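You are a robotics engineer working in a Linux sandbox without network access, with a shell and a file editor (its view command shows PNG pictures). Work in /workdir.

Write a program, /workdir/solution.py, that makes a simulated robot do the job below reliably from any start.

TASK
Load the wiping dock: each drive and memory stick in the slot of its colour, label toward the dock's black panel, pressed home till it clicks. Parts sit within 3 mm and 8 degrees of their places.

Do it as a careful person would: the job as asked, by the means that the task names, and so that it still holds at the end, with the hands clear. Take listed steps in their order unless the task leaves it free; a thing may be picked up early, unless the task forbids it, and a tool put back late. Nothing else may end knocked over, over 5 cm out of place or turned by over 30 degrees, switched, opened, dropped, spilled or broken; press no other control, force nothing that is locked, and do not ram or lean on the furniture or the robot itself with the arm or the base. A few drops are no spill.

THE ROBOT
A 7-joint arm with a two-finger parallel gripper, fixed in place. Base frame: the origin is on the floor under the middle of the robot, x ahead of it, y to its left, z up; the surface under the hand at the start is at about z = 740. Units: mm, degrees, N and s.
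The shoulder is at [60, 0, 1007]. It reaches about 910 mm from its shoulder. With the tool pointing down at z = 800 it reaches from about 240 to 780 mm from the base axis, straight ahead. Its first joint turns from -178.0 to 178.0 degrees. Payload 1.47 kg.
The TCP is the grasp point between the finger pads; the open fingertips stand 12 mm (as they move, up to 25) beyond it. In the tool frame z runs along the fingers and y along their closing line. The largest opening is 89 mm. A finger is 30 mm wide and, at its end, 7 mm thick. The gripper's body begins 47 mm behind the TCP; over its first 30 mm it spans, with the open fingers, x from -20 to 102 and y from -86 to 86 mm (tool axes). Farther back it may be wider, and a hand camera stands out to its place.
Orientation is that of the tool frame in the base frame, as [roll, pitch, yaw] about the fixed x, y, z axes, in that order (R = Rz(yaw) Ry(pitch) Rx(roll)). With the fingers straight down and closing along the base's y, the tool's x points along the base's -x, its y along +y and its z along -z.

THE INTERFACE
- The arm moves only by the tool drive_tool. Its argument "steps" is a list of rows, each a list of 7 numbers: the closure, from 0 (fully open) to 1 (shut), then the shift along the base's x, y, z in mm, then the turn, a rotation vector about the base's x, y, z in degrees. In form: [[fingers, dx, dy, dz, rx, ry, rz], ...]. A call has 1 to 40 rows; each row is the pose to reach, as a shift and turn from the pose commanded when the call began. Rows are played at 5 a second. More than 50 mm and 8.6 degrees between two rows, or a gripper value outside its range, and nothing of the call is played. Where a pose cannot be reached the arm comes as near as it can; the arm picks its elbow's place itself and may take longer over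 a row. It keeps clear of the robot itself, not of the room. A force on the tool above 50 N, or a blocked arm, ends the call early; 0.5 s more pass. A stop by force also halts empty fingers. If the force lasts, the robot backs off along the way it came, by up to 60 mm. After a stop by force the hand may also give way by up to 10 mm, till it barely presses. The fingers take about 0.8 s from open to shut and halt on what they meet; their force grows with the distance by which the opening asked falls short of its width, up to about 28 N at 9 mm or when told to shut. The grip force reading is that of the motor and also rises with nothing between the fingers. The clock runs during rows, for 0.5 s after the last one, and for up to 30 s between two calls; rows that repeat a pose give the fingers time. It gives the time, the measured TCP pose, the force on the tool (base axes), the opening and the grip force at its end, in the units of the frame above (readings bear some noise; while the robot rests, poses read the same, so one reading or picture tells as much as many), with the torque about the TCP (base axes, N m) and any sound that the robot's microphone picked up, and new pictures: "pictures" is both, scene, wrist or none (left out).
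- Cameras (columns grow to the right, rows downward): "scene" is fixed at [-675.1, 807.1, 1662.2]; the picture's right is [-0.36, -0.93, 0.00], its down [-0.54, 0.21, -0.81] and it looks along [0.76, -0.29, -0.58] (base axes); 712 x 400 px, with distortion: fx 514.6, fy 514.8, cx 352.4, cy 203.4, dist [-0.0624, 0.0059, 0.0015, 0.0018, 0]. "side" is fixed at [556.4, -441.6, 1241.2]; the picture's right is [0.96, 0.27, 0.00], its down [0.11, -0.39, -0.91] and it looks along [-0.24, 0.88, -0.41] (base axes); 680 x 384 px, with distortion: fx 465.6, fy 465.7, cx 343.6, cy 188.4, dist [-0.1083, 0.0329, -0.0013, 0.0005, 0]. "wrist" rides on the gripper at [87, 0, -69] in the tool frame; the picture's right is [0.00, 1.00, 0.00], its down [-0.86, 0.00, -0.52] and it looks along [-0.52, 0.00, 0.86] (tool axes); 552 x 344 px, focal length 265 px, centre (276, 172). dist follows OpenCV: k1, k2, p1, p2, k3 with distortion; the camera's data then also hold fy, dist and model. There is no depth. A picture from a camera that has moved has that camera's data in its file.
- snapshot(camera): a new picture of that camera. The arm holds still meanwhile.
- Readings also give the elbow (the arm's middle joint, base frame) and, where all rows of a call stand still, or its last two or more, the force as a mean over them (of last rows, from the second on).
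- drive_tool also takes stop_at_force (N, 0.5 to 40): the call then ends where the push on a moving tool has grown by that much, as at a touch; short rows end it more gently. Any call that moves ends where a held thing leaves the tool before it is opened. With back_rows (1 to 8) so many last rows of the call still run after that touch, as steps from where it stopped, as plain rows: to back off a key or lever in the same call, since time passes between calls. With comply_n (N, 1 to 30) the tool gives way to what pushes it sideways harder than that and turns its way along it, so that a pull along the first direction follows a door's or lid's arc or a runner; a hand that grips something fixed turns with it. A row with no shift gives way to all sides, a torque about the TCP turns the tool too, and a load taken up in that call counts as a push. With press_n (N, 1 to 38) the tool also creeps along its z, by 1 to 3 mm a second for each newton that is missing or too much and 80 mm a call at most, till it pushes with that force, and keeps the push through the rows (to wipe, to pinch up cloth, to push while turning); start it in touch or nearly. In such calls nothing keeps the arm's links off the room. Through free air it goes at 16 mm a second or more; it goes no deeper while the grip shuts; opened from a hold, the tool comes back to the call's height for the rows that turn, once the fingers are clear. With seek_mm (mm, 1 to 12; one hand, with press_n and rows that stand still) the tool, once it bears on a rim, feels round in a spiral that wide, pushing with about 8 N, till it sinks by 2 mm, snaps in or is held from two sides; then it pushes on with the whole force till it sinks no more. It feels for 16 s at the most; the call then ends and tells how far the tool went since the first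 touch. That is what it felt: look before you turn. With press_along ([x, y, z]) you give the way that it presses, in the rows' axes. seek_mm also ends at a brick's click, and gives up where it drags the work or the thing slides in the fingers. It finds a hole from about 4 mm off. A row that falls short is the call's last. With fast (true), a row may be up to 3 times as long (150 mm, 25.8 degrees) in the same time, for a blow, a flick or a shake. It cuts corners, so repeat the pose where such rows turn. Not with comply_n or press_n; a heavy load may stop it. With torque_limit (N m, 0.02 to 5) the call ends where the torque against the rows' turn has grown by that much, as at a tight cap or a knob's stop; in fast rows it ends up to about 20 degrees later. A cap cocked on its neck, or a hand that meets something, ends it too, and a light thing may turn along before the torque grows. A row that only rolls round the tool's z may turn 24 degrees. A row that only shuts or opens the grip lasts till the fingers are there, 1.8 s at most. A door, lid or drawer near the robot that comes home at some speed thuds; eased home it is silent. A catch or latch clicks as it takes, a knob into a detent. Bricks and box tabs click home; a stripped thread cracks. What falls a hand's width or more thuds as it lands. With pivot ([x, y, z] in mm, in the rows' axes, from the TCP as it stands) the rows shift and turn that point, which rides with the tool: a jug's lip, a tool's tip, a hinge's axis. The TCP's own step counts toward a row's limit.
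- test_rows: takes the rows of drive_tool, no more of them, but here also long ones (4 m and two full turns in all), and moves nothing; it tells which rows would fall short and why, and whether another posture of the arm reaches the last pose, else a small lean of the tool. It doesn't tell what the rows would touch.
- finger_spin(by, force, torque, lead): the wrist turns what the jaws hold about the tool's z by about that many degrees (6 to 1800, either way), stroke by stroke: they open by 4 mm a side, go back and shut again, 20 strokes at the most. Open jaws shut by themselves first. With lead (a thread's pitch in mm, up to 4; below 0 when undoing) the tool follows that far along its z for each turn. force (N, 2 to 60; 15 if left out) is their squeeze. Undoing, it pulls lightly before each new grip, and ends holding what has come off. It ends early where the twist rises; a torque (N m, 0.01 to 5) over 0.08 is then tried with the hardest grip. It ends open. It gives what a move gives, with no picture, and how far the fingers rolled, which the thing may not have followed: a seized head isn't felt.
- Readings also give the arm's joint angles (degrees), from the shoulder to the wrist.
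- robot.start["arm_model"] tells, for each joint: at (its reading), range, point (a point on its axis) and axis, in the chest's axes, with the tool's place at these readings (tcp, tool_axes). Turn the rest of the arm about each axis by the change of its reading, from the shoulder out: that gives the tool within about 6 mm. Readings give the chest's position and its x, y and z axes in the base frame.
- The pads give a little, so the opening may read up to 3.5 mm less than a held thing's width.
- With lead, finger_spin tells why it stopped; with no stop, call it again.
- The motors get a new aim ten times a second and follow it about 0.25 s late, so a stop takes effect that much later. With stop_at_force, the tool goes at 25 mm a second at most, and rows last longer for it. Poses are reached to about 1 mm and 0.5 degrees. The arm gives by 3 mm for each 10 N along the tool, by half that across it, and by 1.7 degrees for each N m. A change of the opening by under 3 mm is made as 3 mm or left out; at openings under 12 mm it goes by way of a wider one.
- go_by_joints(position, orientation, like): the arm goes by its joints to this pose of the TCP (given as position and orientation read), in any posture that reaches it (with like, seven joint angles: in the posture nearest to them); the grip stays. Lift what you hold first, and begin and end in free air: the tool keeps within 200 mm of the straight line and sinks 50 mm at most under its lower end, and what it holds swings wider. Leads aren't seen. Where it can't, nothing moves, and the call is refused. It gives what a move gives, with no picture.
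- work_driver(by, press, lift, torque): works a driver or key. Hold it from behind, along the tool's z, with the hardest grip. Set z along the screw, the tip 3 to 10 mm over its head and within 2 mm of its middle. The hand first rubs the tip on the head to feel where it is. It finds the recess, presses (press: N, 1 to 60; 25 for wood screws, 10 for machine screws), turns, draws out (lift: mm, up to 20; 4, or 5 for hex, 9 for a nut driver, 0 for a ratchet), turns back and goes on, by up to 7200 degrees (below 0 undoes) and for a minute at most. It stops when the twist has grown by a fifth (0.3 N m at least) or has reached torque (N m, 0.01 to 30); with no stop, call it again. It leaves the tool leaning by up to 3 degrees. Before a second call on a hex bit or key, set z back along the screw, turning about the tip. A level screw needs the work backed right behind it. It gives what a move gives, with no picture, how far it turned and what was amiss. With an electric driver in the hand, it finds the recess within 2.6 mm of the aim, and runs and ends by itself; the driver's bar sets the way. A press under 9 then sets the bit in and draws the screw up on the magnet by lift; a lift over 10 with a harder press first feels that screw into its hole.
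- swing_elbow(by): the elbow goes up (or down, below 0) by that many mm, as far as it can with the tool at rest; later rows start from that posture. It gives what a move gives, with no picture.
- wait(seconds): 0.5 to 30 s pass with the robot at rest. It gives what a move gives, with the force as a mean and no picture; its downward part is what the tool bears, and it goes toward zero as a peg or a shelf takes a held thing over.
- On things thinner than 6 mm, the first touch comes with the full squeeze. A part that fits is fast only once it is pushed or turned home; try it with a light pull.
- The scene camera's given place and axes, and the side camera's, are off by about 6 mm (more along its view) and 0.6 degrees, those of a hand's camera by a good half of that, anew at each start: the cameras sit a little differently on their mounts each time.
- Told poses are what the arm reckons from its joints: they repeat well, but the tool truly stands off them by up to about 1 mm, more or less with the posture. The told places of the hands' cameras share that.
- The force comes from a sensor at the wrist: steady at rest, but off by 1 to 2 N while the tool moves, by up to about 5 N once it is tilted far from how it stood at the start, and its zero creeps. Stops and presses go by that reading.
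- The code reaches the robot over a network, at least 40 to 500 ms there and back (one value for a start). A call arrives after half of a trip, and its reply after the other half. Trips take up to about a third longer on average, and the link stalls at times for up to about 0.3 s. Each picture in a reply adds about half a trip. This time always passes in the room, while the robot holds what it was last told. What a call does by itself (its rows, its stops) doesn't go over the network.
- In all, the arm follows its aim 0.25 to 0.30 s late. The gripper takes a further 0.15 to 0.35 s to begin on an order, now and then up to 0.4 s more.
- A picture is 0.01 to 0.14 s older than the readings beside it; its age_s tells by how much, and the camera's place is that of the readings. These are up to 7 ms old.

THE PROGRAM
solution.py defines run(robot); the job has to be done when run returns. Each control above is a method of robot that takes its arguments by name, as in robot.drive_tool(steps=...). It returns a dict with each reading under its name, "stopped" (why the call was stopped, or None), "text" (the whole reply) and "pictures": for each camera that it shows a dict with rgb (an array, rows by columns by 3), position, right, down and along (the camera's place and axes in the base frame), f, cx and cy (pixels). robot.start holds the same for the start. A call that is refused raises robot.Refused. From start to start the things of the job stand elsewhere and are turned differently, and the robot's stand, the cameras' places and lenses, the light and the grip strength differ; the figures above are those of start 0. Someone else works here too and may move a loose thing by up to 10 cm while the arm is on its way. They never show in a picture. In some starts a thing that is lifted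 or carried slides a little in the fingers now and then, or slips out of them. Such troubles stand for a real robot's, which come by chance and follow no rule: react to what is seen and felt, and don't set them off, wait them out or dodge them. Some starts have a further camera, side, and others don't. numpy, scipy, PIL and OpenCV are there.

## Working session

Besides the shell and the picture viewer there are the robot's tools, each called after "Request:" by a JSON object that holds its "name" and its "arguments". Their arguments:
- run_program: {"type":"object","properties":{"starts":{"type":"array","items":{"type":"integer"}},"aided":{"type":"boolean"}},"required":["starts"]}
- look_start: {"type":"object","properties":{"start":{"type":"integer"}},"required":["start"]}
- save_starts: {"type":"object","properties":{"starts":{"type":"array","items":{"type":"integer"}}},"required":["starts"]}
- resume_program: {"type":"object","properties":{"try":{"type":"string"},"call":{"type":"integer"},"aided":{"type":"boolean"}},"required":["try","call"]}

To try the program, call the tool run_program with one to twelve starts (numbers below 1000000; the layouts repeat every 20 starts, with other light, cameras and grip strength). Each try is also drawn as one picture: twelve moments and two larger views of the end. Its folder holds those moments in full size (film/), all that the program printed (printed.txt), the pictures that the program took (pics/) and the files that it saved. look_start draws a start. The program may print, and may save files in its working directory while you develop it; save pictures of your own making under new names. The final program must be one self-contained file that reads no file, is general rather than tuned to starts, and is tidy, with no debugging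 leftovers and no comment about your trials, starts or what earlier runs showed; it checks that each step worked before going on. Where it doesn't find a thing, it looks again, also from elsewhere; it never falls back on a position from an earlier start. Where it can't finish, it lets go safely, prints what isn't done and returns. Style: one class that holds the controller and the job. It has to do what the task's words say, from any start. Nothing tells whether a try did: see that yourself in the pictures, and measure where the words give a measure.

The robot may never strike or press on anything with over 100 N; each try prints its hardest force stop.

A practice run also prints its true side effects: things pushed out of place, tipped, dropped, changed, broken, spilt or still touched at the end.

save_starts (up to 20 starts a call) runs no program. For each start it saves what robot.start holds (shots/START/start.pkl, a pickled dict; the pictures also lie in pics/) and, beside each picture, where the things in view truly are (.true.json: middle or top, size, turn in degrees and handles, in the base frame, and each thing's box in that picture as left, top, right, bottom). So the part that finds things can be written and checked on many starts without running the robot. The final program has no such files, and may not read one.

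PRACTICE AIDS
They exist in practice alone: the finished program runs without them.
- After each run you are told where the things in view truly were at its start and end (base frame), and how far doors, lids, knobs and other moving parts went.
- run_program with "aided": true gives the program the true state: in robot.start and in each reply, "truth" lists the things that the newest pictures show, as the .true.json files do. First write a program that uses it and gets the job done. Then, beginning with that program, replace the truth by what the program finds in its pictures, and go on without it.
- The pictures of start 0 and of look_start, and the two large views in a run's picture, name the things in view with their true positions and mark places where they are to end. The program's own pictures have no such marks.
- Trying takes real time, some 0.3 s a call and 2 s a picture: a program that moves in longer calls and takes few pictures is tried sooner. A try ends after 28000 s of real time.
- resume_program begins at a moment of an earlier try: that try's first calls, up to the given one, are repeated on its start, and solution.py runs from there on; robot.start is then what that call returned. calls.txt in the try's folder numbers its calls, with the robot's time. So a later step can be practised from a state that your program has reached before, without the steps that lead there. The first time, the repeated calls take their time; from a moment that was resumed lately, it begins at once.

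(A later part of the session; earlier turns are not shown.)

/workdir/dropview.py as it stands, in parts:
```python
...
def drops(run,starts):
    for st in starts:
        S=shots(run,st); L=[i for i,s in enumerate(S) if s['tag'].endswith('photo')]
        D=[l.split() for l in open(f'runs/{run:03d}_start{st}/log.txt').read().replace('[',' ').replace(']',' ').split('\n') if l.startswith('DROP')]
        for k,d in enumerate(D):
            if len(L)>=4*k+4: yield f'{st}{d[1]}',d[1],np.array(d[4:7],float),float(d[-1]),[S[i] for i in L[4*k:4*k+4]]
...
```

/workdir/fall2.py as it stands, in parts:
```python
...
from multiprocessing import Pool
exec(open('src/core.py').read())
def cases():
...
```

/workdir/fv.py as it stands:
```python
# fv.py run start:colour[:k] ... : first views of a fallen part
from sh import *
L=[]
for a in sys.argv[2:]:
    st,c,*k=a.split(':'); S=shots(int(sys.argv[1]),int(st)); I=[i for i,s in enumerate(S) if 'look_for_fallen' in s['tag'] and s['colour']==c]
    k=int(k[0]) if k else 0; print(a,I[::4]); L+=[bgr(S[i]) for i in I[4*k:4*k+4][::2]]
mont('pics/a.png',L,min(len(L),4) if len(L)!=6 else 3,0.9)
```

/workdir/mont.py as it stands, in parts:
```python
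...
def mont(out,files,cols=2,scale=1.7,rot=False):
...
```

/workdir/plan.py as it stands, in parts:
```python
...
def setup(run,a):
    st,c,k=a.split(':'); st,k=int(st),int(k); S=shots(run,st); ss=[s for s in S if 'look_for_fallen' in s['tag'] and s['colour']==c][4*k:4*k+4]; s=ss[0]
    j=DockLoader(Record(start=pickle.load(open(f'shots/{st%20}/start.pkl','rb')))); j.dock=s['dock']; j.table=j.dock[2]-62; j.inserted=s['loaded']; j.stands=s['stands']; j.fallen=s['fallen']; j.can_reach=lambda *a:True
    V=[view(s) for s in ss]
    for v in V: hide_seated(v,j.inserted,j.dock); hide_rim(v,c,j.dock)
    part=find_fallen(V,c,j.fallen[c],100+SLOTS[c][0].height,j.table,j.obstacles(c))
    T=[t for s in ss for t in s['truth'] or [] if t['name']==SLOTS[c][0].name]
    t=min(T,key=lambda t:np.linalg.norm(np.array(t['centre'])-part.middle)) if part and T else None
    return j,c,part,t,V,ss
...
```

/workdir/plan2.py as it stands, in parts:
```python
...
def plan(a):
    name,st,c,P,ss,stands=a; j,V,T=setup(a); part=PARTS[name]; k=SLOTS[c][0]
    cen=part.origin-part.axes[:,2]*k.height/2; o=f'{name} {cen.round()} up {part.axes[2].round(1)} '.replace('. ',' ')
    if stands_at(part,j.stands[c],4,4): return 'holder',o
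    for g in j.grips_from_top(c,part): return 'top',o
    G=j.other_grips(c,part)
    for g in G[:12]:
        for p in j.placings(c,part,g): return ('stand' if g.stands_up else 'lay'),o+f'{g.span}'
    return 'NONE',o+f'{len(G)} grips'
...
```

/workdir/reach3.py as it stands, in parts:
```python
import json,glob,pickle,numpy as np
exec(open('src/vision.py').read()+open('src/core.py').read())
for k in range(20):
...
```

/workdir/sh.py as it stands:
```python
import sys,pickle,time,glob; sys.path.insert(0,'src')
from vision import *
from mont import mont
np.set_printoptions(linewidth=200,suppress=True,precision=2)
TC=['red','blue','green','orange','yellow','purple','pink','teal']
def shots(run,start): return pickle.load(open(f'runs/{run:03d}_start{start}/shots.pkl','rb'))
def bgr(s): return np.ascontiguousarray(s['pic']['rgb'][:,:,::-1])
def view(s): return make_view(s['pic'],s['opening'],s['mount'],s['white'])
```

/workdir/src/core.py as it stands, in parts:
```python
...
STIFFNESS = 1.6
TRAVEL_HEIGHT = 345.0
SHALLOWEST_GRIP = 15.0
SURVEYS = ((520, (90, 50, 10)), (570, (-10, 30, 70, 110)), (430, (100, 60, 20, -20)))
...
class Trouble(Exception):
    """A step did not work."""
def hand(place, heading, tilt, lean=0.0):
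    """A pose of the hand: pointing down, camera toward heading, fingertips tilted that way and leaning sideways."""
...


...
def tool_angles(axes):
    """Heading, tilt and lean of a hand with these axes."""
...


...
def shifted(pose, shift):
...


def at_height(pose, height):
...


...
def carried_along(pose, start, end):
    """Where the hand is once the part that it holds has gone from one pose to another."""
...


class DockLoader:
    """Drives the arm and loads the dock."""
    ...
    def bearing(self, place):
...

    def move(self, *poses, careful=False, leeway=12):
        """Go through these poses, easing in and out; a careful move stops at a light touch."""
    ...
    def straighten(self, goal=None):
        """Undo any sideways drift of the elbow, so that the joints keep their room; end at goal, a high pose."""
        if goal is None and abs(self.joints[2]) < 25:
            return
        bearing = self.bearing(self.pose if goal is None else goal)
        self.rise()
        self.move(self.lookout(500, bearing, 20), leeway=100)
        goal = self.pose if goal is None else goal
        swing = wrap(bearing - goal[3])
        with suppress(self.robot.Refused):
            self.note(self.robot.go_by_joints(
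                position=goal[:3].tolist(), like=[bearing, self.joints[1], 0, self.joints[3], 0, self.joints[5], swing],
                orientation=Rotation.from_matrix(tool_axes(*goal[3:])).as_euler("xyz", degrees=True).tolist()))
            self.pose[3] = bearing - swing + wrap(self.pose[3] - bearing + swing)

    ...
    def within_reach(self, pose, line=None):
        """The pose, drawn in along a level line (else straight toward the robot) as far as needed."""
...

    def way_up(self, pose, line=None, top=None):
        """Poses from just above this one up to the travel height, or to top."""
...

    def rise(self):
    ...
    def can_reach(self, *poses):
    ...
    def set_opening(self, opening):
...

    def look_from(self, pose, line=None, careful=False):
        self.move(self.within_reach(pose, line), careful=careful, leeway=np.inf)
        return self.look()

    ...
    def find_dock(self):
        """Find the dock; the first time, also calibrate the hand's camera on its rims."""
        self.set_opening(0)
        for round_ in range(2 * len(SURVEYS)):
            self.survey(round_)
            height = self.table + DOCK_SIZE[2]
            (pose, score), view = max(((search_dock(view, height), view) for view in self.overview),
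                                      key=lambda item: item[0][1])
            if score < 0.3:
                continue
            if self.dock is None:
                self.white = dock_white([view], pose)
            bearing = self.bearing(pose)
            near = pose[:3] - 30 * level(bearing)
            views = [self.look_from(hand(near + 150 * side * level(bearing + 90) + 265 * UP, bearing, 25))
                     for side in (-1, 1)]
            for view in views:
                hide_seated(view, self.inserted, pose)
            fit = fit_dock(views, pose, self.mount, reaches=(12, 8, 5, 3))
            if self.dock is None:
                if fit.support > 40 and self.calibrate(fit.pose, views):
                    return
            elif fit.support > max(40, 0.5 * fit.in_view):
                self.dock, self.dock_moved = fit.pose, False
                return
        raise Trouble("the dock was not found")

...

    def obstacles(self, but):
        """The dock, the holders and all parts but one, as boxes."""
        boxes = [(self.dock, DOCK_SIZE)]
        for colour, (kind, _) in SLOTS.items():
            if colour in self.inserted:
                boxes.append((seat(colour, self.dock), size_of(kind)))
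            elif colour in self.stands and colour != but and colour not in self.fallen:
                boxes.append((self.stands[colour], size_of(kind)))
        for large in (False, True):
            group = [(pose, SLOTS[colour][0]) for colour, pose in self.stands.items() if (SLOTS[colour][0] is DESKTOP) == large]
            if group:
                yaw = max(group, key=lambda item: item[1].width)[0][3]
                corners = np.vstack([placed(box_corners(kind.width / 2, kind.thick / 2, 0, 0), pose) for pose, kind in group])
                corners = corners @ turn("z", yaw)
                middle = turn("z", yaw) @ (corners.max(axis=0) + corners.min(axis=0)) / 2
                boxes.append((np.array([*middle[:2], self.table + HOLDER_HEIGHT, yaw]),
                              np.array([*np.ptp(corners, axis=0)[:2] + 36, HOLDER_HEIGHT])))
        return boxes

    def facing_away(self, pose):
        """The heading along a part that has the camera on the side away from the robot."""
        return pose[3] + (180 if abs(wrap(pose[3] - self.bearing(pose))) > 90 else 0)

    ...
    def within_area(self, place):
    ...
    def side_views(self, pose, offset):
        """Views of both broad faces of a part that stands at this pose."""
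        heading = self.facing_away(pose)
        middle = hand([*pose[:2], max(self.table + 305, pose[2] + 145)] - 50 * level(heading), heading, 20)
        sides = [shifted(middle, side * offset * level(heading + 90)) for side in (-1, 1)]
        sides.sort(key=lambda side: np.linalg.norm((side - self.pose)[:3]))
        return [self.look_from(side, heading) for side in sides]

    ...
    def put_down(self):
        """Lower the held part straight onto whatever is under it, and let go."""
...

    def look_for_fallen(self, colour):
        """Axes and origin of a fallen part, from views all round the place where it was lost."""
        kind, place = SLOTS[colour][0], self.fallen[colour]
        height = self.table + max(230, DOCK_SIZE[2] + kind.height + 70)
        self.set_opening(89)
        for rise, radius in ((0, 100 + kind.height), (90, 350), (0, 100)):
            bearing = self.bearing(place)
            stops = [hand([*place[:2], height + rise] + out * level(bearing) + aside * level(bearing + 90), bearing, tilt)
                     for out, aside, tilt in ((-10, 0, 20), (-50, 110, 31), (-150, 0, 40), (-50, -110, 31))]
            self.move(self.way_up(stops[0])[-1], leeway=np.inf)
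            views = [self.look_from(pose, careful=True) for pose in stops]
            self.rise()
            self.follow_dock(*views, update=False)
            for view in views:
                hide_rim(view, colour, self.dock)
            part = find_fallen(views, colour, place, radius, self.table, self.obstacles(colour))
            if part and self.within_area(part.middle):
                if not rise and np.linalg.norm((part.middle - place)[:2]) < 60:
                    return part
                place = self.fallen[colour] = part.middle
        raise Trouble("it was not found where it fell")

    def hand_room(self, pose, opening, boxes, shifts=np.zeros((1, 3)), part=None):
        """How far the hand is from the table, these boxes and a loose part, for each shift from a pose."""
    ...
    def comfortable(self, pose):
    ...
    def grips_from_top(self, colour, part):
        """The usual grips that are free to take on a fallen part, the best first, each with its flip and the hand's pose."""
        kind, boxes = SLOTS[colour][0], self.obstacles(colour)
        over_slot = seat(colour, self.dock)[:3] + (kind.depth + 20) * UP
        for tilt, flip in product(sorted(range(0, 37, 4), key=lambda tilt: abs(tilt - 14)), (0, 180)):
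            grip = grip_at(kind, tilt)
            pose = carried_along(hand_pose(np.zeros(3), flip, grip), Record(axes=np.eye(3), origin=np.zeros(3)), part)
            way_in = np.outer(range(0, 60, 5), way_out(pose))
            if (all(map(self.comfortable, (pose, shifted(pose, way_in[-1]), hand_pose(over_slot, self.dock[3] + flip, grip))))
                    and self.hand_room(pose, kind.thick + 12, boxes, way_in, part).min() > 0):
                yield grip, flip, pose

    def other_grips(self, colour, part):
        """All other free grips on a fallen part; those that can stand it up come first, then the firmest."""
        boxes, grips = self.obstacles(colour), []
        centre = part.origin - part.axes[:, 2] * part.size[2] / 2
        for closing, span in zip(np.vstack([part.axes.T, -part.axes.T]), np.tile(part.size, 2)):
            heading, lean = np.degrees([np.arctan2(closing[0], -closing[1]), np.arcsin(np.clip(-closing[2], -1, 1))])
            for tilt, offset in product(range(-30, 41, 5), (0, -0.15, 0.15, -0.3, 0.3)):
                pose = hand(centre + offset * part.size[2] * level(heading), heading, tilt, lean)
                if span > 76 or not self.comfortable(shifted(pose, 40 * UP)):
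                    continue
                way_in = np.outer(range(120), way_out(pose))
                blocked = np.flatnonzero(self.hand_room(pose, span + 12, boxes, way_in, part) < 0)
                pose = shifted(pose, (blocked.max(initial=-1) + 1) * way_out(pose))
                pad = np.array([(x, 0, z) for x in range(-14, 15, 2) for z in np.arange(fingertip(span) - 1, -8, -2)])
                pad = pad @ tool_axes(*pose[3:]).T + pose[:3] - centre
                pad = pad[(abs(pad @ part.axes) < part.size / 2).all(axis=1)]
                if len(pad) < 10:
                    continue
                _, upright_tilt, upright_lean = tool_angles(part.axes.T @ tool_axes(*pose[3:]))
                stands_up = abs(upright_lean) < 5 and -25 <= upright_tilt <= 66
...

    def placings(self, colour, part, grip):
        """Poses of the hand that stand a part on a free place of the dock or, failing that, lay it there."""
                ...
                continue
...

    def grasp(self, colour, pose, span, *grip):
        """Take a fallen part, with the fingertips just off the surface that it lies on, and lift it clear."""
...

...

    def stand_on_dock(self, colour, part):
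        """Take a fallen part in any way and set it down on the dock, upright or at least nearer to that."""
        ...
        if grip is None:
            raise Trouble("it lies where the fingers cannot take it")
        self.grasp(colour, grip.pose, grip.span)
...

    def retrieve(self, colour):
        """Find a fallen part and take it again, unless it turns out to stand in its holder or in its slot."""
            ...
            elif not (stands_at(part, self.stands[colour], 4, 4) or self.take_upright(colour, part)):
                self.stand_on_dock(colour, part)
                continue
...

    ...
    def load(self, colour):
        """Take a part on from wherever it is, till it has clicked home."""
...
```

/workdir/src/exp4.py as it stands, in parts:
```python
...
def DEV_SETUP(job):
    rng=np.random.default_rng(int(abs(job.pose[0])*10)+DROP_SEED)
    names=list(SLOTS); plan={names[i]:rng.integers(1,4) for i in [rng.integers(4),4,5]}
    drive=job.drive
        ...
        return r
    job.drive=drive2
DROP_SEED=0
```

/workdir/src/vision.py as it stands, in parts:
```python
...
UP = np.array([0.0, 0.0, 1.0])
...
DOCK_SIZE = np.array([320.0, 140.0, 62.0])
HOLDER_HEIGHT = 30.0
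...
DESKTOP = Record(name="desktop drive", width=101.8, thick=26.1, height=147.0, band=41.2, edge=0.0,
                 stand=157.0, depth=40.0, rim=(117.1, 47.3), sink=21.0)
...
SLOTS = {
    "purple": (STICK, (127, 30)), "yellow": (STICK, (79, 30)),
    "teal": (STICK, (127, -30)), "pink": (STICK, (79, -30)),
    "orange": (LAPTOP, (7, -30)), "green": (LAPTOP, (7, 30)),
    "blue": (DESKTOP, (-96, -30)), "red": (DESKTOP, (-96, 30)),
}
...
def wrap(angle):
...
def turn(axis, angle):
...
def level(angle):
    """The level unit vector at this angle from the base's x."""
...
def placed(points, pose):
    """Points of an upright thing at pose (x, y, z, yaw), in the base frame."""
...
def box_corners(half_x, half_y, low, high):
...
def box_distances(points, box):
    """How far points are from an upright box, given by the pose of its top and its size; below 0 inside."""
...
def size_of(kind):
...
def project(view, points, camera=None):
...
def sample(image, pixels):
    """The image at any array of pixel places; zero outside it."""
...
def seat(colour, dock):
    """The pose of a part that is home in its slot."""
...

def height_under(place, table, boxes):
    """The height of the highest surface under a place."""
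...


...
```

```bash
cd /workdir && cat > story.py <<'E'
# story.py run start [colour]: compact story of the retrievals
from sh import *
import re
run,st=int(sys.argv[1]),int(sys.argv[2]); S=shots(run,st); L=open(f'runs/{run:03d}_start{st}/log.txt').read().split('\n'); c=None; last=None; prev=''; out=[]; on=False
def brief(l):
    m=re.match(r'(\d+) \S+ (\S+) \d+ \[(.*?)\] \[(.*?)\] F \[(.*?)\]',l)
    f=lambda x:[round(float(a)) for a in x.split(',')]
    p=f(m[3]); h=np.round(tool_angles(Rotation.from_euler('xyz',f(m[4]),degrees=True).as_matrix())).astype(int).tolist()
    return f"#{m[1]} {'/'.join([x for x in m[2].split('/') if x not in('work','load_all','_load2','drive2','retrieve','move','set_opening')][-3:])} {p} {h} F{f(m[5])}".replace(', ',' ')
exec(open('src/core.py').read())
for l in L:
    if l.startswith('====='): c=l.split()[1]
    if len(sys.argv)>3 and c not in sys.argv[3:]: continue
    if l.startswith('DROP'): out.append(l)
    if 'SNAP' in l and 'look_for_fallen' in l: last=int(l.split()[2])
    if '> find_fallen' in l:
        s=S[last]; k=SLOTS[c][0]; known=[seat(o,s['dock']) for o in s['loaded']]+[p for o,p in s['stands'].items() if o not in s['loaded'] and o not in s['fallen']]
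        T={(*t['centre'],t['tilt'],t['yaw']) for x in S[last-3:last+1] for t in x['truth'] or [] if t['name']==k.name and (t['tilt']>3 or all(np.linalg.norm(p[:2]-t['centre'][:2])>6 for p in known))}
        o=f"  look {c} {'None ' if 'None' in l else ''}"+' '.join(str([round(x) for x in t]).replace(', ',' ') for t in T)
        if not out or not out[-1].startswith(o): out.append(o+f' shot{last-3}')
    if re.match(r'\d+ [\d.]+ ',l):
        if 'grasp/take/' in l and 'take/' not in prev: out.append('    '+brief(l)+' op '+l.split(' op ')[1].split()[0])
        if 'put_down/let_go/set' in l: out.append('    '+brief(l))
        prev=l
    if l.startswith('TROUBLE') and 'slipped' not in l: out.append('  !! '+l[8:]+('' if 'cannot take' in l or 'not found' in l else ' @'+brief(prev)))
print('\n'.join(out))
E
for s in 9 12 6; do echo "== $s"; python story.py 16 $s; done
```

```text
== 9
DROP yellow [462. 149. 921.  80.  14.   0.] 875
  look yellow [462 149 798 0 -100] shot16
    #84 stand_on_dock/grasp/take [445 152 798] [-13 20 0] F[-1 -2 5] op 19.2
    #99 stand_on_dock/put_down/let_go [312 324 831] [56 20 0] F[0 1 0]
  look yellow [322 338 830 0 -34] shot20
    #132 take_upright/grasp/take [322 339 845] [-35 12 0] F[0 1 -1] op 9.2
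DROP green [476. 152. 900.  92.  14.  -0.] 826
  look green [421 163 766 102 -69] shot54
  !! green it lies where the fingers cannot take it
  look green [421 163 766 102 -69] shot66
  !! green it lies where the fingers cannot take it
DROP orange [426. 154. 899. -44.  14.  -0.] 826
  !! orange the hand was stopped on its way @#406 insert/feel_foot [306 273 934] [-44 -7 0] F[0 0 -1]
  !! orange the hand was stopped on its way @#411 carry/go_low [315 264 932] [-44 -5 0] F[0 0 -2]
    #595 insert/put_down/let_go [289 289 897] [-44 38 0] F[0 1 -2]
  !! orange it has to be taken anew @#597 put_down/let_go/rise [289 288 1085] [-44 38 0] F[0 0 -1]
  look orange [317 251 837 90 -140] [422 162 766 101 -67] shot93
  !! orange the fingers do not get round it @#624 stand_on_dock/grasp/push [317 253 845] [134 -29 0] F[0 -1 6]
  look green [317 251 837 90 -135] [422 162 766 101 -67] shot97
  !! green it lies where the fingers cannot take it
  look green [317 251 837 90 -135] [422 162 766 101 -67] shot101
  !! green it lies where the fingers cannot take it
  look orange [317 251 837 90 -135] [422 162 766 101 -67] shot105
    #687 stand_on_dock/grasp/take [317 252 841] [134 -24 0] F[0 0 2] op 9.6
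    #701 stand_on_dock/put_down/let_go [319 336 853] [45 65 0] F[-2 -1 -1]
  look orange [322 339 852 0 -134] [422 162 766 101 -67] shot109
    #733 take_upright/grasp/take [322 339 872] [46 12 0] F[0 -1 -1] op 9.6
  look green [422 162 766 101 -67] shot138
  !! green it lies where the fingers cannot take it
  look green [422 162 766 101 -67] shot142
  !! green it lies where the fingers cannot take it
== 12
DROP yellow [471. 143. 877.   9.  14.   0.] 827
  look yellow [512 135 774 90 -90] shot38
    #235 stand_on_dock/grasp/take [529 134 799] [-1 -30 0] F[1 0 3] op 19.3
    #250 stand_on_dock/put_down/let_go [290 378 846] [55 60 0] F[0 0 -1]
  look yellow [305 399 830 0 -35] shot42
    #283 take_upright/grasp/take [305 398 845] [-34 12 0] F[0 0 0] op 9.2
DROP orange [532. 203. 949.  61.  14.  -0.] 875
  look orange None [680 363 748 90 135] shot55
  look orange [680 363 748 90 135] shot59
  !! orange the hand was stopped on its way @#372 look_for_fallen [586 358 976] [31 37 -1] F[2 2 1]
  !! orange the hand was stopped on its way @#388 look_for_fallen [631 294 973] [30 36 -1] F[0 0 0]
DROP green [416. 203. 900. -46.  14.  -0.] 827
  look green [705 227 748 90 134] [404 215 817 15 135] shot73
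    #444 take_upright/grasp/take [399 219 837] [134 -3 0] F[0 0 0] op 9.5
  !! orange the hand was stopped on its way @#503 look_for_fallen [578 316 979] [31 39 -1] F[2 0 1]
  !! orange the hand was stopped on its way @#519 look_for_fallen [611 300 973] [31 37 0] F[0 1 3]
    #598 lift/put_down/let_go [106 627 910] [26 14 0] F[0 1 0]
  !! red it did not come out of its holder @#600 put_down/let_go/rise [106 626 1086] [26 14 0] F[0 0 0]
  look red [107 627 823 0 26] shot99
  !! orange the hand was stopped on its way @#702 look_for_fallen [591 307 974] [30 39 -1] F[0 1 1]
  look orange None [741 147 748 90 132] [740 148 752 88 132] [741 149 748 90 132] shot119
  look orange None [741 146 751 88 133] [741 147 748 90 132] [742 145 748 90 133] shot127
  !! orange it was not found where it fell
  look orange None [742 144 750 88 133] [742 143 748 90 133] [742 145 748 90 133] shot131
  look orange None [742 143 748 90 133] shot135
  look orange None [741 142 748 90 133] [739 141 766 79 133] [742 143 748 90 133] shot139
  !! orange it was not found where it fell
== 6
DROP yellow [466. 179. 886.  27.  14.   0.] 840
  look yellow [448 177 774 90 117] [445 200 786 0 32] shot16
  !! yellow the hand was stopped on its way @#72 stand_on_dock/grasp [436 169 840] [27 0 0] F[-1 -1 3]
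  look yellow [446 200 786 0 32] [448 177 774 90 117] shot20
  !! yellow the hand was stopped on its way @#97 stand_on_dock/grasp [436 170 839] [27 0 0] F[0 0 1]
DROP green [490. 240. 900. 128.  14.  -0.] 827
  look green [490 240 820 0 -52] shot52
    #293 take_upright/grasp/take [492 240 840] [-52 12 0] F[0 0 0] op 9.4
DROP orange [397. 210. 899. -48.  14.   0.] 828
  look orange [405 82 745 90 168] shot66
    #417 stand_on_dock/grasp/take [407 81 763] [-101 -25 0] F[1 1 4] op 70.0
    #434 stand_on_dock/put_down/let_go [235 459 853] [82 65 0] F[-1 2 2]
  look orange [237 478 852 0 -8] shot78
    #466 take_upright/grasp/take [238 478 873] [-8 12 0] F[0 1 0] op 9.4
  look yellow [465 181 774 90 -138] shot87
    #540 stand_on_dock/grasp/take [467 182 799] [133 -25 0] F[0 0 4] op 19.2
    #557 stand_on_dock/put_down/let_go [221 459 830] [51 65 0] F[-1 2 2]
  look yellow [236 478 830 0 142] shot91
    #590 take_upright/grasp/take [238 478 846] [143 12 0] F[1 0 1] op 9.1
```

```bash
cd /workdir && python story.py 16 8 | cut -c1-120 | head -44; python - <<'E'
import json,glob,pickle,numpy as np
LAY=pickle.load(open('/workdir/layouts.pkl','rb')); R=[]
for st in range(20):
    T={t['name']:t for f in glob.glob(f'/workdir/shots/{st}/pics/*.true.json') for t in json.load(open(f))['things']}
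    d,S=LAY[st]; a=np.mean([S[c][:2] for c in('red','blue')],0); b=np.mean([S[c][:2] for c in('green','orange')],0); n=np.array([a[1]-b[1],b[0]-a[0]]); n/=np.linalg.norm(n)
    far=max(p[:2]@n for p in [d,*S.values()])
    r=[round(np.degrees(np.arctan2(n[1],n[0]))),round(far-d[:2]@n)]
    for k,t in T.items():
        if 'leaflet' in k:
            c,s=np.cos(np.radians(t['yaw'])),np.sin(np.radians(t['yaw']))
            r.append(round(min((np.array(t['centre'][:2])+np.array([[c,-s],[s,c]])@(np.array(t['size'][:2])/2*[i,j])-d[:2])@n for i in(-1,1) for j in(-1,1))))
            sz=t['size']
    R.append(r)
print(R,sz,list(T))
E
```

```text
DROP pink [529. 208. 881.  13.  14.  -0.] 838
  look pink [529 209 798 0 13] shot32
  !! pink the fingers do not get round it @#172 stand_on_dock/grasp/push [531 210 806] [-76 0 2] F[-3 -1 12]
  look pink [529 209 798 0 13] shot36
  !! pink the fingers do not get round it @#200 stand_on_dock/grasp/push [531 211 806] [105 0 -2] F[-4 -1 11]
  !! teal the hand was stopped on its way @#214 pick [531 234 827] [14 15 0] F[-1 -1 4]
DROP green [578. 308. 900. 115.  14.   0.] 827
  look green [609 411 747 88 -4] shot57
    #351 stand_on_dock/grasp/take [609 397 766] [87 25 0] F[0 0 3] op 70.0
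    #364 stand_on_dock/put_down/let_go [365 501 828] [63 25 0] F[0 0 0]
  look green [372 514 807 90 -27] shot69
    #393 stand_on_dock/grasp/take [366 502 825] [63 -25 0] F[2 0 3] op 70.0
    #410 stand_on_dock/put_down/let_go [364 498 838] [64 65 0] F[0 0 0]
  look green [373 514 852 0 -26] shot73
    #442 take_upright/grasp/take [371 514 872] [-26 12 0] F[0 0 0] op 9.6
DROP orange [498. 295. 899. -46.  14.  -0.] 827
  look orange [549 348 760 90 -64] shot87
  !! orange it lies where the fingers cannot take it
  look orange [549 348 760 90 -64] shot99
  !! orange it lies where the fingers cannot take it
  look pink [528 197 774 90 13] shot103
    #601 stand_on_dock/grasp/take [528 198 799] [103 -25 0] F[1 0 4] op 19.2
    #617 stand_on_dock/put_down/let_go [319 534 829] [63 65 0] F[0 -1 0]
  look pink [343 581 806 90 -25] shot107
    #647 stand_on_dock/grasp/take [342 581 827] [65 0 0] F[0 0 3] op 18.8
    #661 stand_on_dock/put_down/let_go [331 558 827] [93 0 0] F[-1 -1 2]
  look pink [332 558 806 90 3] shot111
    #691 stand_on_dock/grasp/take [332 560 827] [93 0 0] F[0 0 3] op 18.8
    #705 stand_on_dock/put_down/let_go [331 558 827] [94 0 0] F[1 -1 3]
  look pink [331 556 806 90 4] shot115
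    #735 stand_on_dock/grasp/take [332 557 827] [92 0 0] F[0 -1 3] op 19.2
    #750 stand_on_dock/put_down/let_go [332 558 827] [94 0 0] F[1 -2 4]
  look pink [332 558 806 90 4] shot119
    #780 stand_on_dock/grasp/take [331 558 827] [-88 0 0] F[0 -1 1] op 18.8
    #796 stand_on_dock/put_down/let_go [331 557 827] [84 0 0] F[1 -1 2]
  !! pink it does not stay upright @#798 put_down/let_go/rise [331 557 1084] [84 0 0] F[0 -1 0]
  look pink [332 557 806 90 174] shot123
    #827 stand_on_dock/grasp/take [329 558 827] [83 0 0] F[-1 -1 3] op 18.8
    #842 stand_on_dock/put_down/let_go [330 558 827] [84 0 0] F[0 -1 1]
  look pink [331 558 806 90 174] shot127
    #872 stand_on_dock/grasp/take [331 559 827] [82 0 0] F[0 0 4] op 19.2
    #887 stand_on_dock/put_down/let_go [331 558 827] [84 0 0] F[1 -1 2]
  look pink [331 558 806 90 174] shot131
    #917 stand_on_dock/grasp/take [330 558 827] [81 0 0] F[0 -1 3] op 19.2
[[46, 0, 111], [49, 0], [48, 45, 156], [41, 38], [51, 30], [48, 0, 104], [48, 23, 134], [42, 21, 130], [51, 0], [47, 0, 98, 107], [50, 23], [41, 5, 111], [47, 27, 112], [47, 78], [40, 40, 142], [46, 38, 110], [44, 48, 139], [48, 0, 108], [46, 26], [52, 37]] [420.0, 193.0, 265.0] ['wiping dock', 'desktop drive', 'laptop drive', 'memory stick', 'drive holder']
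```

```bash
cd /workdir && OMP_NUM_THREADS=1 python plan.py 16 9:green:1 8:orange:1 8:pink:0 8:pink:5 6:yellow:0; OMP_NUM_THREADS=1 python fv.py 16 9:green:1 8:orange:1 8:pink:0 12:orange:1 > /dev/null
```

```text
9:green:1 centre [421. 163. 766.] up [-0.36 -0.91 -0.19] share 0.89 true ([421.0, 163.0, 766.0], 102)
   0 grips, no plan []
8:orange:1 centre [548. 348. 756.] up [ 0.46 -0.88  0.05] share 0.75 true ([549.0, 348.0, 760.0], 90)
   0 grips, no plan []
8:pink:0 centre [529. 209. 798.] up [-0. -0.  1.] share 0.92 true ([529.0, 209.0, 798.0], 0)
   184 grips stand span 18.1 cost 1.3 [529. 209. 798. -76.   0.   0.] -> [402. 483. 830.  54.   0.   0.]
8:pink:5 centre [331. 556. 806.] up [ 0.  1. -0.] share 0.78 true ([331.0, 556.0, 806.0], 90)
   219 grips lay span 18.1 cost 1.3 [331. 556. 828.  92.   0.   0.] -> [331. 558. 828.  94.   0.  -0.]
6:yellow:0 centre [450. 177. 774.] up [ 0. -1.  0.] share 0.88 true ([448.0, 177.0, 774.0], 90)
   28 grips lay span 18.1 cost 1.6 [435. 170. 796.  27.   0.  -0.] -> [299. 387. 828.  62.  -0.  -0.]
```

View /workdir/pics/a.png

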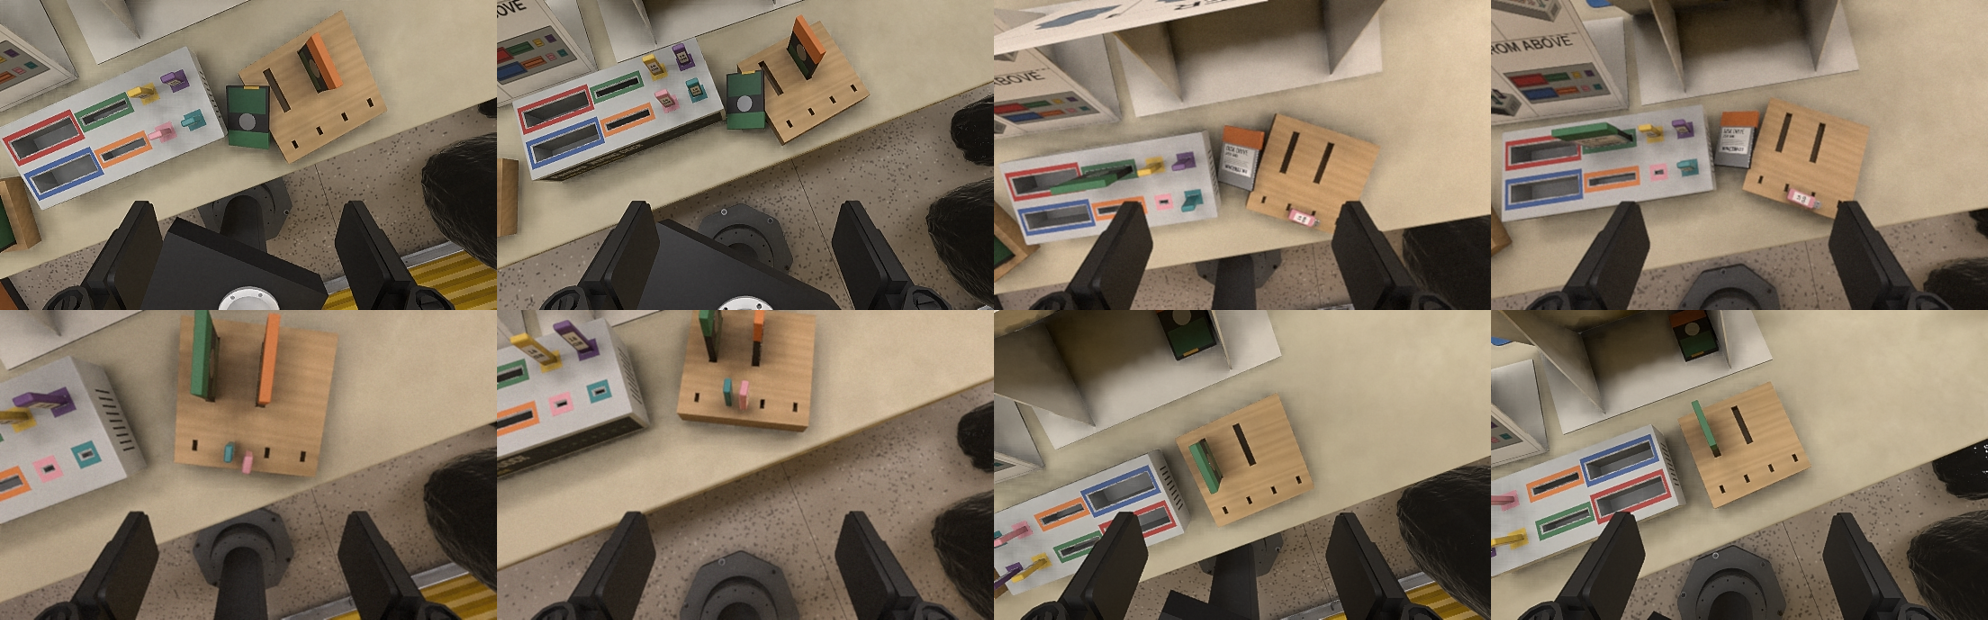

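```bash
cd /workdir && cat > t1.py <<'E'
from sh import *
import json
exec(open('src/core.py').read())
LAY=pickle.load(open('layouts.pkl','rb'))
for st in (0,4,9,11):
    T={t['name']:t for f in glob.glob(f'shots/{st}/pics/*.true.json') for t in json.load(open(f))['things']}
    j=DockLoader(Record(start=pickle.load(open(f'shots/{st}/start.pkl','rb')))); j.dock,j.stands=LAY[st]
    for b,n in zip(j.obstacles(None)[-2:],('stick holder','drive holder')):
        if n in T: print(st,n,T[n]['size'],((T[n]['centre']-b[0][:3])@turn('z',b[0][3])).round(),b[1].round(),round(wrap(T[n]['yaw']-b[0][3])))
L=[]
for run,st in ((16,8),(16,9),(15,4),(14,3)):
    S=shots(run,st); L+=[bgr(S[0]),bgr(S[2])]
mont('pics/a.png',L,4,0.8)
E
OMP_NUM_THREADS=1 python t1.py
```

```text
0 drive holder [130.0, 130.0, 30.0] [  1.   1. -15.] [138. 132.  30.] 90
4 stick holder [180.0, 170.0, 30.0] [ -2.  -3. -15.] [170. 180.  30.] 90
9 stick holder [180.0, 170.0, 30.0] [ -3.  -2. -15.] [171. 179.  30.] 90
9 drive holder [130.0, 130.0, 30.0] [  0.  -0. -15.] [138. 133.  30.] -90
11 stick holder [180.0, 170.0, 30.0] [ -3.  -3. -15.] [170. 181.  30.] 90
```

View /workdir/pics/a.png

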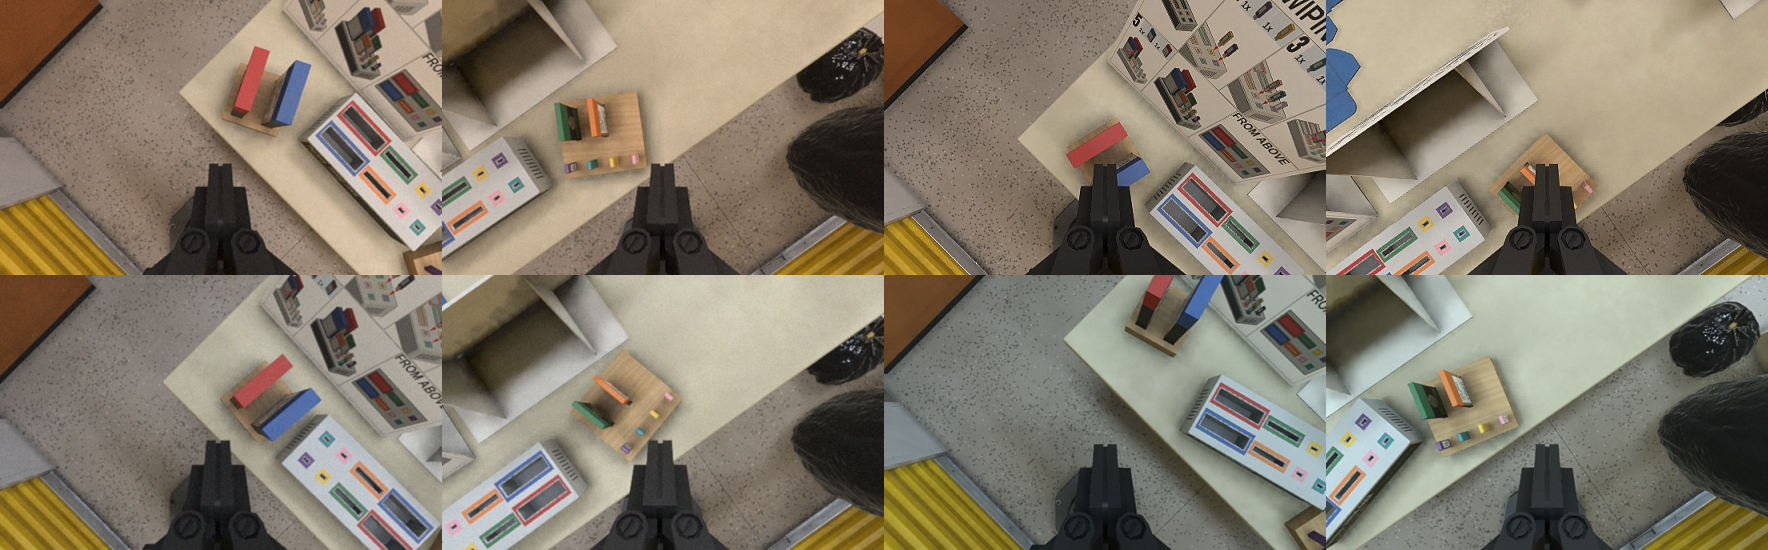

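```bash
cd /workdir && python - <<'E'
p='src/vision.py'; s=open(p).read()
s=s.replace('''def height_under(''','''def is_bare(view, place):
    """Whether a view shows nothing but an even surface round a place."""
    pixels = project(view, place + np.array([radius * level(angle) for radius in range(0, 71, 7) for angle in range(0, 360, 6)]))
    light = sample(view.light, pixels)
    return sample(view.clear, pixels).min() > 0.99 and light.min() > 0.7 * light.max()


def height_under(''')
open(p,'w').write(s)

p='src/core.py'; s=open(p).read()
old=s[s.index("    def obstacles("):s.index("    def facing_away(")]
new='''    def holders(self):
        """The holder of the small parts and that of the desktop drives, as boxes round the parts that stood in them."""
        boxes = []
        for large in (False, True):
            group = [(pose, SLOTS[colour][0]) for colour, pose in self.stands.items() if (SLOTS[colour][0] is DESKTOP) == large]
            if group:
                yaw = max(group, key=lambda item: item[1].width)[0][3]
                corners = np.vstack([placed(box_corners(kind.width / 2, kind.thick / 2, 0, 0), pose) for pose, kind in group])
                corners = corners @ turn("z", yaw)
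                middle = turn("z", yaw) @ (corners.max(axis=0) + corners.min(axis=0)) / 2
                boxes.append((np.array([*middle[:2], self.table + HOLDER_HEIGHT, yaw]),
                              np.array([*np.ptp(corners, axis=0)[:2] + 36, HOLDER_HEIGHT])))
        return boxes

    def obstacles(self, but):
        """The dock, the holders and all parts but one, as boxes."""
        boxes = [(self.dock, DOCK_SIZE), *self.holders()]
        for colour, (kind, _) in SLOTS.items():
            if colour in self.inserted:
                boxes.append((seat(colour, self.dock), size_of(kind)))
            elif colour in self.stands and colour != but and colour not in self.fallen:
                boxes.append((self.stands[colour], size_of(kind)))
        return boxes

    def row(self):
        """The frame of the row that dock and holders stand in, x pointing away from the robot, and its depth behind."""
        boxes = [*self.holders(), (self.dock, DOCK_SIZE)]
        step = boxes[0][0] - boxes[1][0]
        frame = np.array([*self.dock[:2], self.table, np.degrees(np.arctan2(step[1], step[0])) + 90])
        frame[3] = self.facing_away(frame)
        corners = np.vstack([placed(box_corners(*size[:2] / 2, 0, 0), pose) for pose, size in boxes])
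        return frame, ((corners - frame[:3]) @ level(frame[3])).max()

    def keep_out(self, colour):
        """Boxes that the hand must stay out of: the obstacles, parts with a margin, and the space behind the row."""
        frame, depth = self.row()
        behind = (np.array([*placed([depth + 560, 0, 280], frame), frame[3]]), np.array([1000.0, 3000, 280]))
        return [(pose, size + (size[1] < 50) * np.array([6, 6, 0])) for pose, size in self.obstacles(colour)] + [behind]

    def free_places(self):
        """Places on the bare table in line with the row, the nearest first."""
        frame, _ = self.row()
        places = placed([[depth, along, 0] for depth in (-20, 20) for along in range(-700, 701, 30)], frame)
        places = [place for place in places if self.within_area(place) and any(is_bare(view, place) for view in self.overview)
                  and min(box_distances(place, box) for box in self.obstacles(None)) > 80]
        return sorted(places, key=lambda place: np.linalg.norm(place - self.shoulder))[:4]

'''
s=s.replace(old,new)

s=s.replace("        height = self.table + max(230, DOCK_SIZE[2] + kind.height + 70)\n","        height = self.table + OVER_ALL\n")
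s=s.replace('''            self.move(self.way_up(stops[0])[-1], leeway=np.inf)
            views = [self.look_from(pose, careful=True) for pose in stops]
            self.rise()
''','''            views = [self.look_from(pose) for pose in stops]
            self.rise()
''')
s=s.replace("for rise, radius in ((0, 100 + kind.height), (90, 350), (0, 100)):","for rise, radius in ((0, 100 + kind.height), (60, 350), (0, 100)):")
s=s.replace("        self.set_opening(89)\n        for rise","        self.rise()\n        self.set_opening(89)\n        for rise")
s=s.replace('''    def look_from(self, pose, line=None, careful=False):
        self.move(self.within_reach(pose, line), careful=careful, leeway=np.inf)''','''    def look_from(self, pose, line=None):
        self.move(self.within_reach(pose, line), leeway=np.inf)''')
s=s.replace("TRAVEL_HEIGHT = 345.0\n","TRAVEL_HEIGHT, OVER_ALL = 345.0, 305.0\n").replace("max(self.table + 305, pose[2] + 145)","max(self.table + OVER_ALL, pose[2] + 145)")
s=s.replace("OVER_ALL","LOOKING_HEIGHT").replace("TRAVEL_HEIGHT, LOOKING_HEIGHT = 345.0, 305.0","TRAVEL_HEIGHT = 345.0\nLOOKING_HEIGHT = 305.0")
s=s.replace("        kind, boxes = SLOTS[colour][0], self.obstacles(colour)\n        over_slot","        kind, boxes = SLOTS[colour][0], self.keep_out(colour)\n        over_slot")
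s=s.replace("        boxes, grips = self.obstacles(colour), []","        boxes, grips = self.keep_out(colour), []")
s=s.replace("for tilt, offset in product(range(-30, 41, 5), (0, -0.15, 0.15, -0.3, 0.3)):","for tilt, offset in product(range(-30, 41, 5), (0, -0.15, 0.15, -0.3, 0.3, -0.42, 0.42)):")

old=s[s.index("    def placings("):s.index("    def grasp(")]
new='''    def placings(self, colour, part, grip, places):
        """Poses of the hand that stand a part on one of these places or, failing that, lay it there."""
        boxes, options = self.keep_out(colour), []
        rests = [np.eye(3)] if grip.stands_up else [turn(axis, angle) for axis in "xy" for angle in (-90, 90)]
        for rest, (rank, place), yaw in product(rests, enumerate(places), range(0, 360, 10)):
            axes = turn("z", yaw) @ rest
            centre = place + abs(axes[2]) @ part.size / 2 * UP
            goal = Record(axes=axes, origin=centre + axes[:, 2] * part.size[2] / 2, size=part.size)
            pose = carried_along(grip.pose, part, goal)
            swing = abs(wrap(pose[3] - self.bearing(pose)))
            if (self.comfortable(shifted(pose, 60 * UP)) and abs(pose[5]) < 5 and -35 < pose[4] < (67 if swing < 40 else 42)
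                    and self.hand_room(shifted(pose, (0 if grip.stands_up else 12) * UP), grip.span + 10, boxes)[0] > 0):
                options.append((swing + 10 * rank, pose, goal))
        for _, pose, goal in sorted(options, key=lambda option: option[0])[:40]:
            if ((grip.stands_up or any(other.stands_up for other in self.other_grips(colour, goal)))
                    and self.can_reach(at_height(pose, self.table + 150), pose)):
                yield pose

'''
s=s.replace(old,new)
old=s[s.index("    def stand_on_dock("):s.index("    def retrieve(")]
new='''    def stand_up(self, colour, part):
        """Take a fallen part in any way and set it down on the bare table, upright or at least nearer to that."""
        places = self.free_places()
        plans = ((grip, goal) for grip in self.other_grips(colour, part)[:20] for goal in self.placings(colour, part, grip, places))
        grip, goal = next(plans, (None, None))
        if grip is None:
            raise Trouble("it lies where the fingers cannot take it")
        self.grasp(colour, grip.pose, grip.span)
        passed = [top for top, _ in self.obstacles(colour) if (top[:2] - self.pose[:2]) @ (goal[:2] - self.pose[:2]) > -9000]
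        height = max([goal[2] + 60, self.pose[2]] + [top[2] + part.size[2] / 2 + 60 for top in passed])
        self.move(*self.way_up(self.pose, top=height), careful=True)
        above = at_height(goal, height)
        self.move(self.within_reach(hand(above, above[3], min(above[4], 20))), self.within_reach(above), leeway=30)
        self.move(shifted(goal, 60 * UP), shifted(goal, 15 * UP), careful=True)
        self.put_down()

'''
new=new.replace('''        passed = [top for top, _ in self.obstacles(colour) if (top[:2] - self.pose[:2]) @ (goal[:2] - self.pose[:2]) > -9000]
        height = max([goal[2] + 60, self.pose[2]] + [top[2] + part.size[2] / 2 + 60 for top in passed])
''','''        line = np.linspace(self.pose[:3], goal[:3], 30)
        passed = [box[0][2] for box in self.obstacles(colour) if box_distances(line * [1, 1, 0] + box[0][2] * UP, box).min() < 110]
        height = max([self.pose[2], goal[2] + 60] + [top + part.size[2] / 2 + 50 for top in passed])
''')
s=s.replace(old,new).replace("self.stand_on_dock(","self.stand_up(")
open(p,'w').write(s)
E
sed -i 's/for p in j.placings(c,part,g)/for p in j.placings(c,part,g,j.free_places())/; s/G\[:12\]/G[:20]/' plan.py plan2.py
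sed -i "s/    V=\[view(s) for s in ss\]/    V=[view(s) for s in ss]; j.overview=[view(x) for x in S[:3]]/" plan.py
cat > t1.py <<'E'
from sh import *
exec(open('src/core.py').read())
LAY=pickle.load(open('layouts.pkl','rb'))
for st in range(20):
    f=sorted(glob.glob(f'runs/*_start{st}/shots.pkl'))[::-1]
    S=next(S for S in (pickle.load(open(x,'rb')) for x in f) if len(S)>3 and 'survey' in S[0]['tag'])
    j=DockLoader(Record(start=pickle.load(open(f'shots/{st}/start.pkl','rb')))); j.dock,j.stands=LAY[st]; j.overview=[view(s) for s in S[:3]]
    fr,dp=j.row(); P=j.free_places()
    print(st,round(fr[3]),round(dp),[((p-fr[:3])@turn('z',fr[3]))[:2].round().astype(int).tolist() for p in P],P and round(np.linalg.norm((P[0]-j.shoulder)[:2])))
E
OMP_NUM_THREADS=1 python t1.py
```

```text
0 42 72 [[-20, -550], [-20, -580], [20, -550], [-20, -610]] 633
1 47 86 [[-20, -550], [20, -520], [-20, -580], [20, -550]] 622
2 45 135 [[-20, -520], [-20, -550], [20, -520], [-20, -580]] 650
3 38 124 [[-20, -490], [-20, -520], [20, -490], [20, -520]] 638
4 48 112 [[-20, -550], [20, -520], [-20, -580], [20, -550]] 685
5 45 86 [[-20, -490], [-20, -520], [20, -490], [-20, -550]] 593
6 45 101 [[-20, -520], [-20, -550], [20, -520], [-20, -580]] 594
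7 39 109 [[-20, -460], [-20, -490], [20, -460], [-20, -520]] 663
8 47 80 [[-20, -520], [-20, -550], [20, -520], [-20, -580]] 715
9 45 74 [[-20, -490], [-20, -520], [20, -490], [-20, -550]] 587
10 47 84 [[-20, -490], [-20, -520], [20, -490], [-20, -550]] 695
11 38 101 [[-20, -490], [-20, -520], [-20, -550], [-20, -580]] 622
12 43 90 [[-20, -490], [-20, -520], [20, -490], [-20, -550]] 575
13 44 143 [[-20, -520], [-20, -550], [20, -520], [-20, -580]] 568
14 38 133 [[20, -550], [20, -580], [20, -610], [20, -640]] 648
15 43 115 [[-20, -520], [-20, -550], [20, -520], [-20, -580]] 611
16 40 116 [[-20, -520], [-20, -550], [20, -520], [-20, -580]] 556Traceback (most recent call last):
  File "/workdir/t1.py", line 6, in <module>
    S=next(S for S in (pickle.load(open(x,'rb')) for x in f) if len(S)>3 and 'survey' in S[0]['tag'])
StopIteration
```

```bash
cd /workdir && sed -i 's/for depth in (-20, 20) for along/for depth in (0, 30) for along/' src/core.py && python - <<'E'
p='/workdir/src/exp4.py'; s=open(p).read()
s=s.replace("[rng.integers(4),4,5]","[*rng.choice(4,3,replace=False),4,5]")
s=s.replace("    job.drive=drive2\n","""    job.drive=drive2
    order=job.order; job.order=lambda:(order()[0],[]); job.inspect=lambda:None
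    import builtins; globals()['print']=lambda *a,**k:builtins.print(*a,**k) if k or a[0][:3]=='Not' or a[0][:4]=='Stop' else None
""")
open(p,'w').write(s)
E
./mk.sh src/exp4.py
```

```text
(no output)
```

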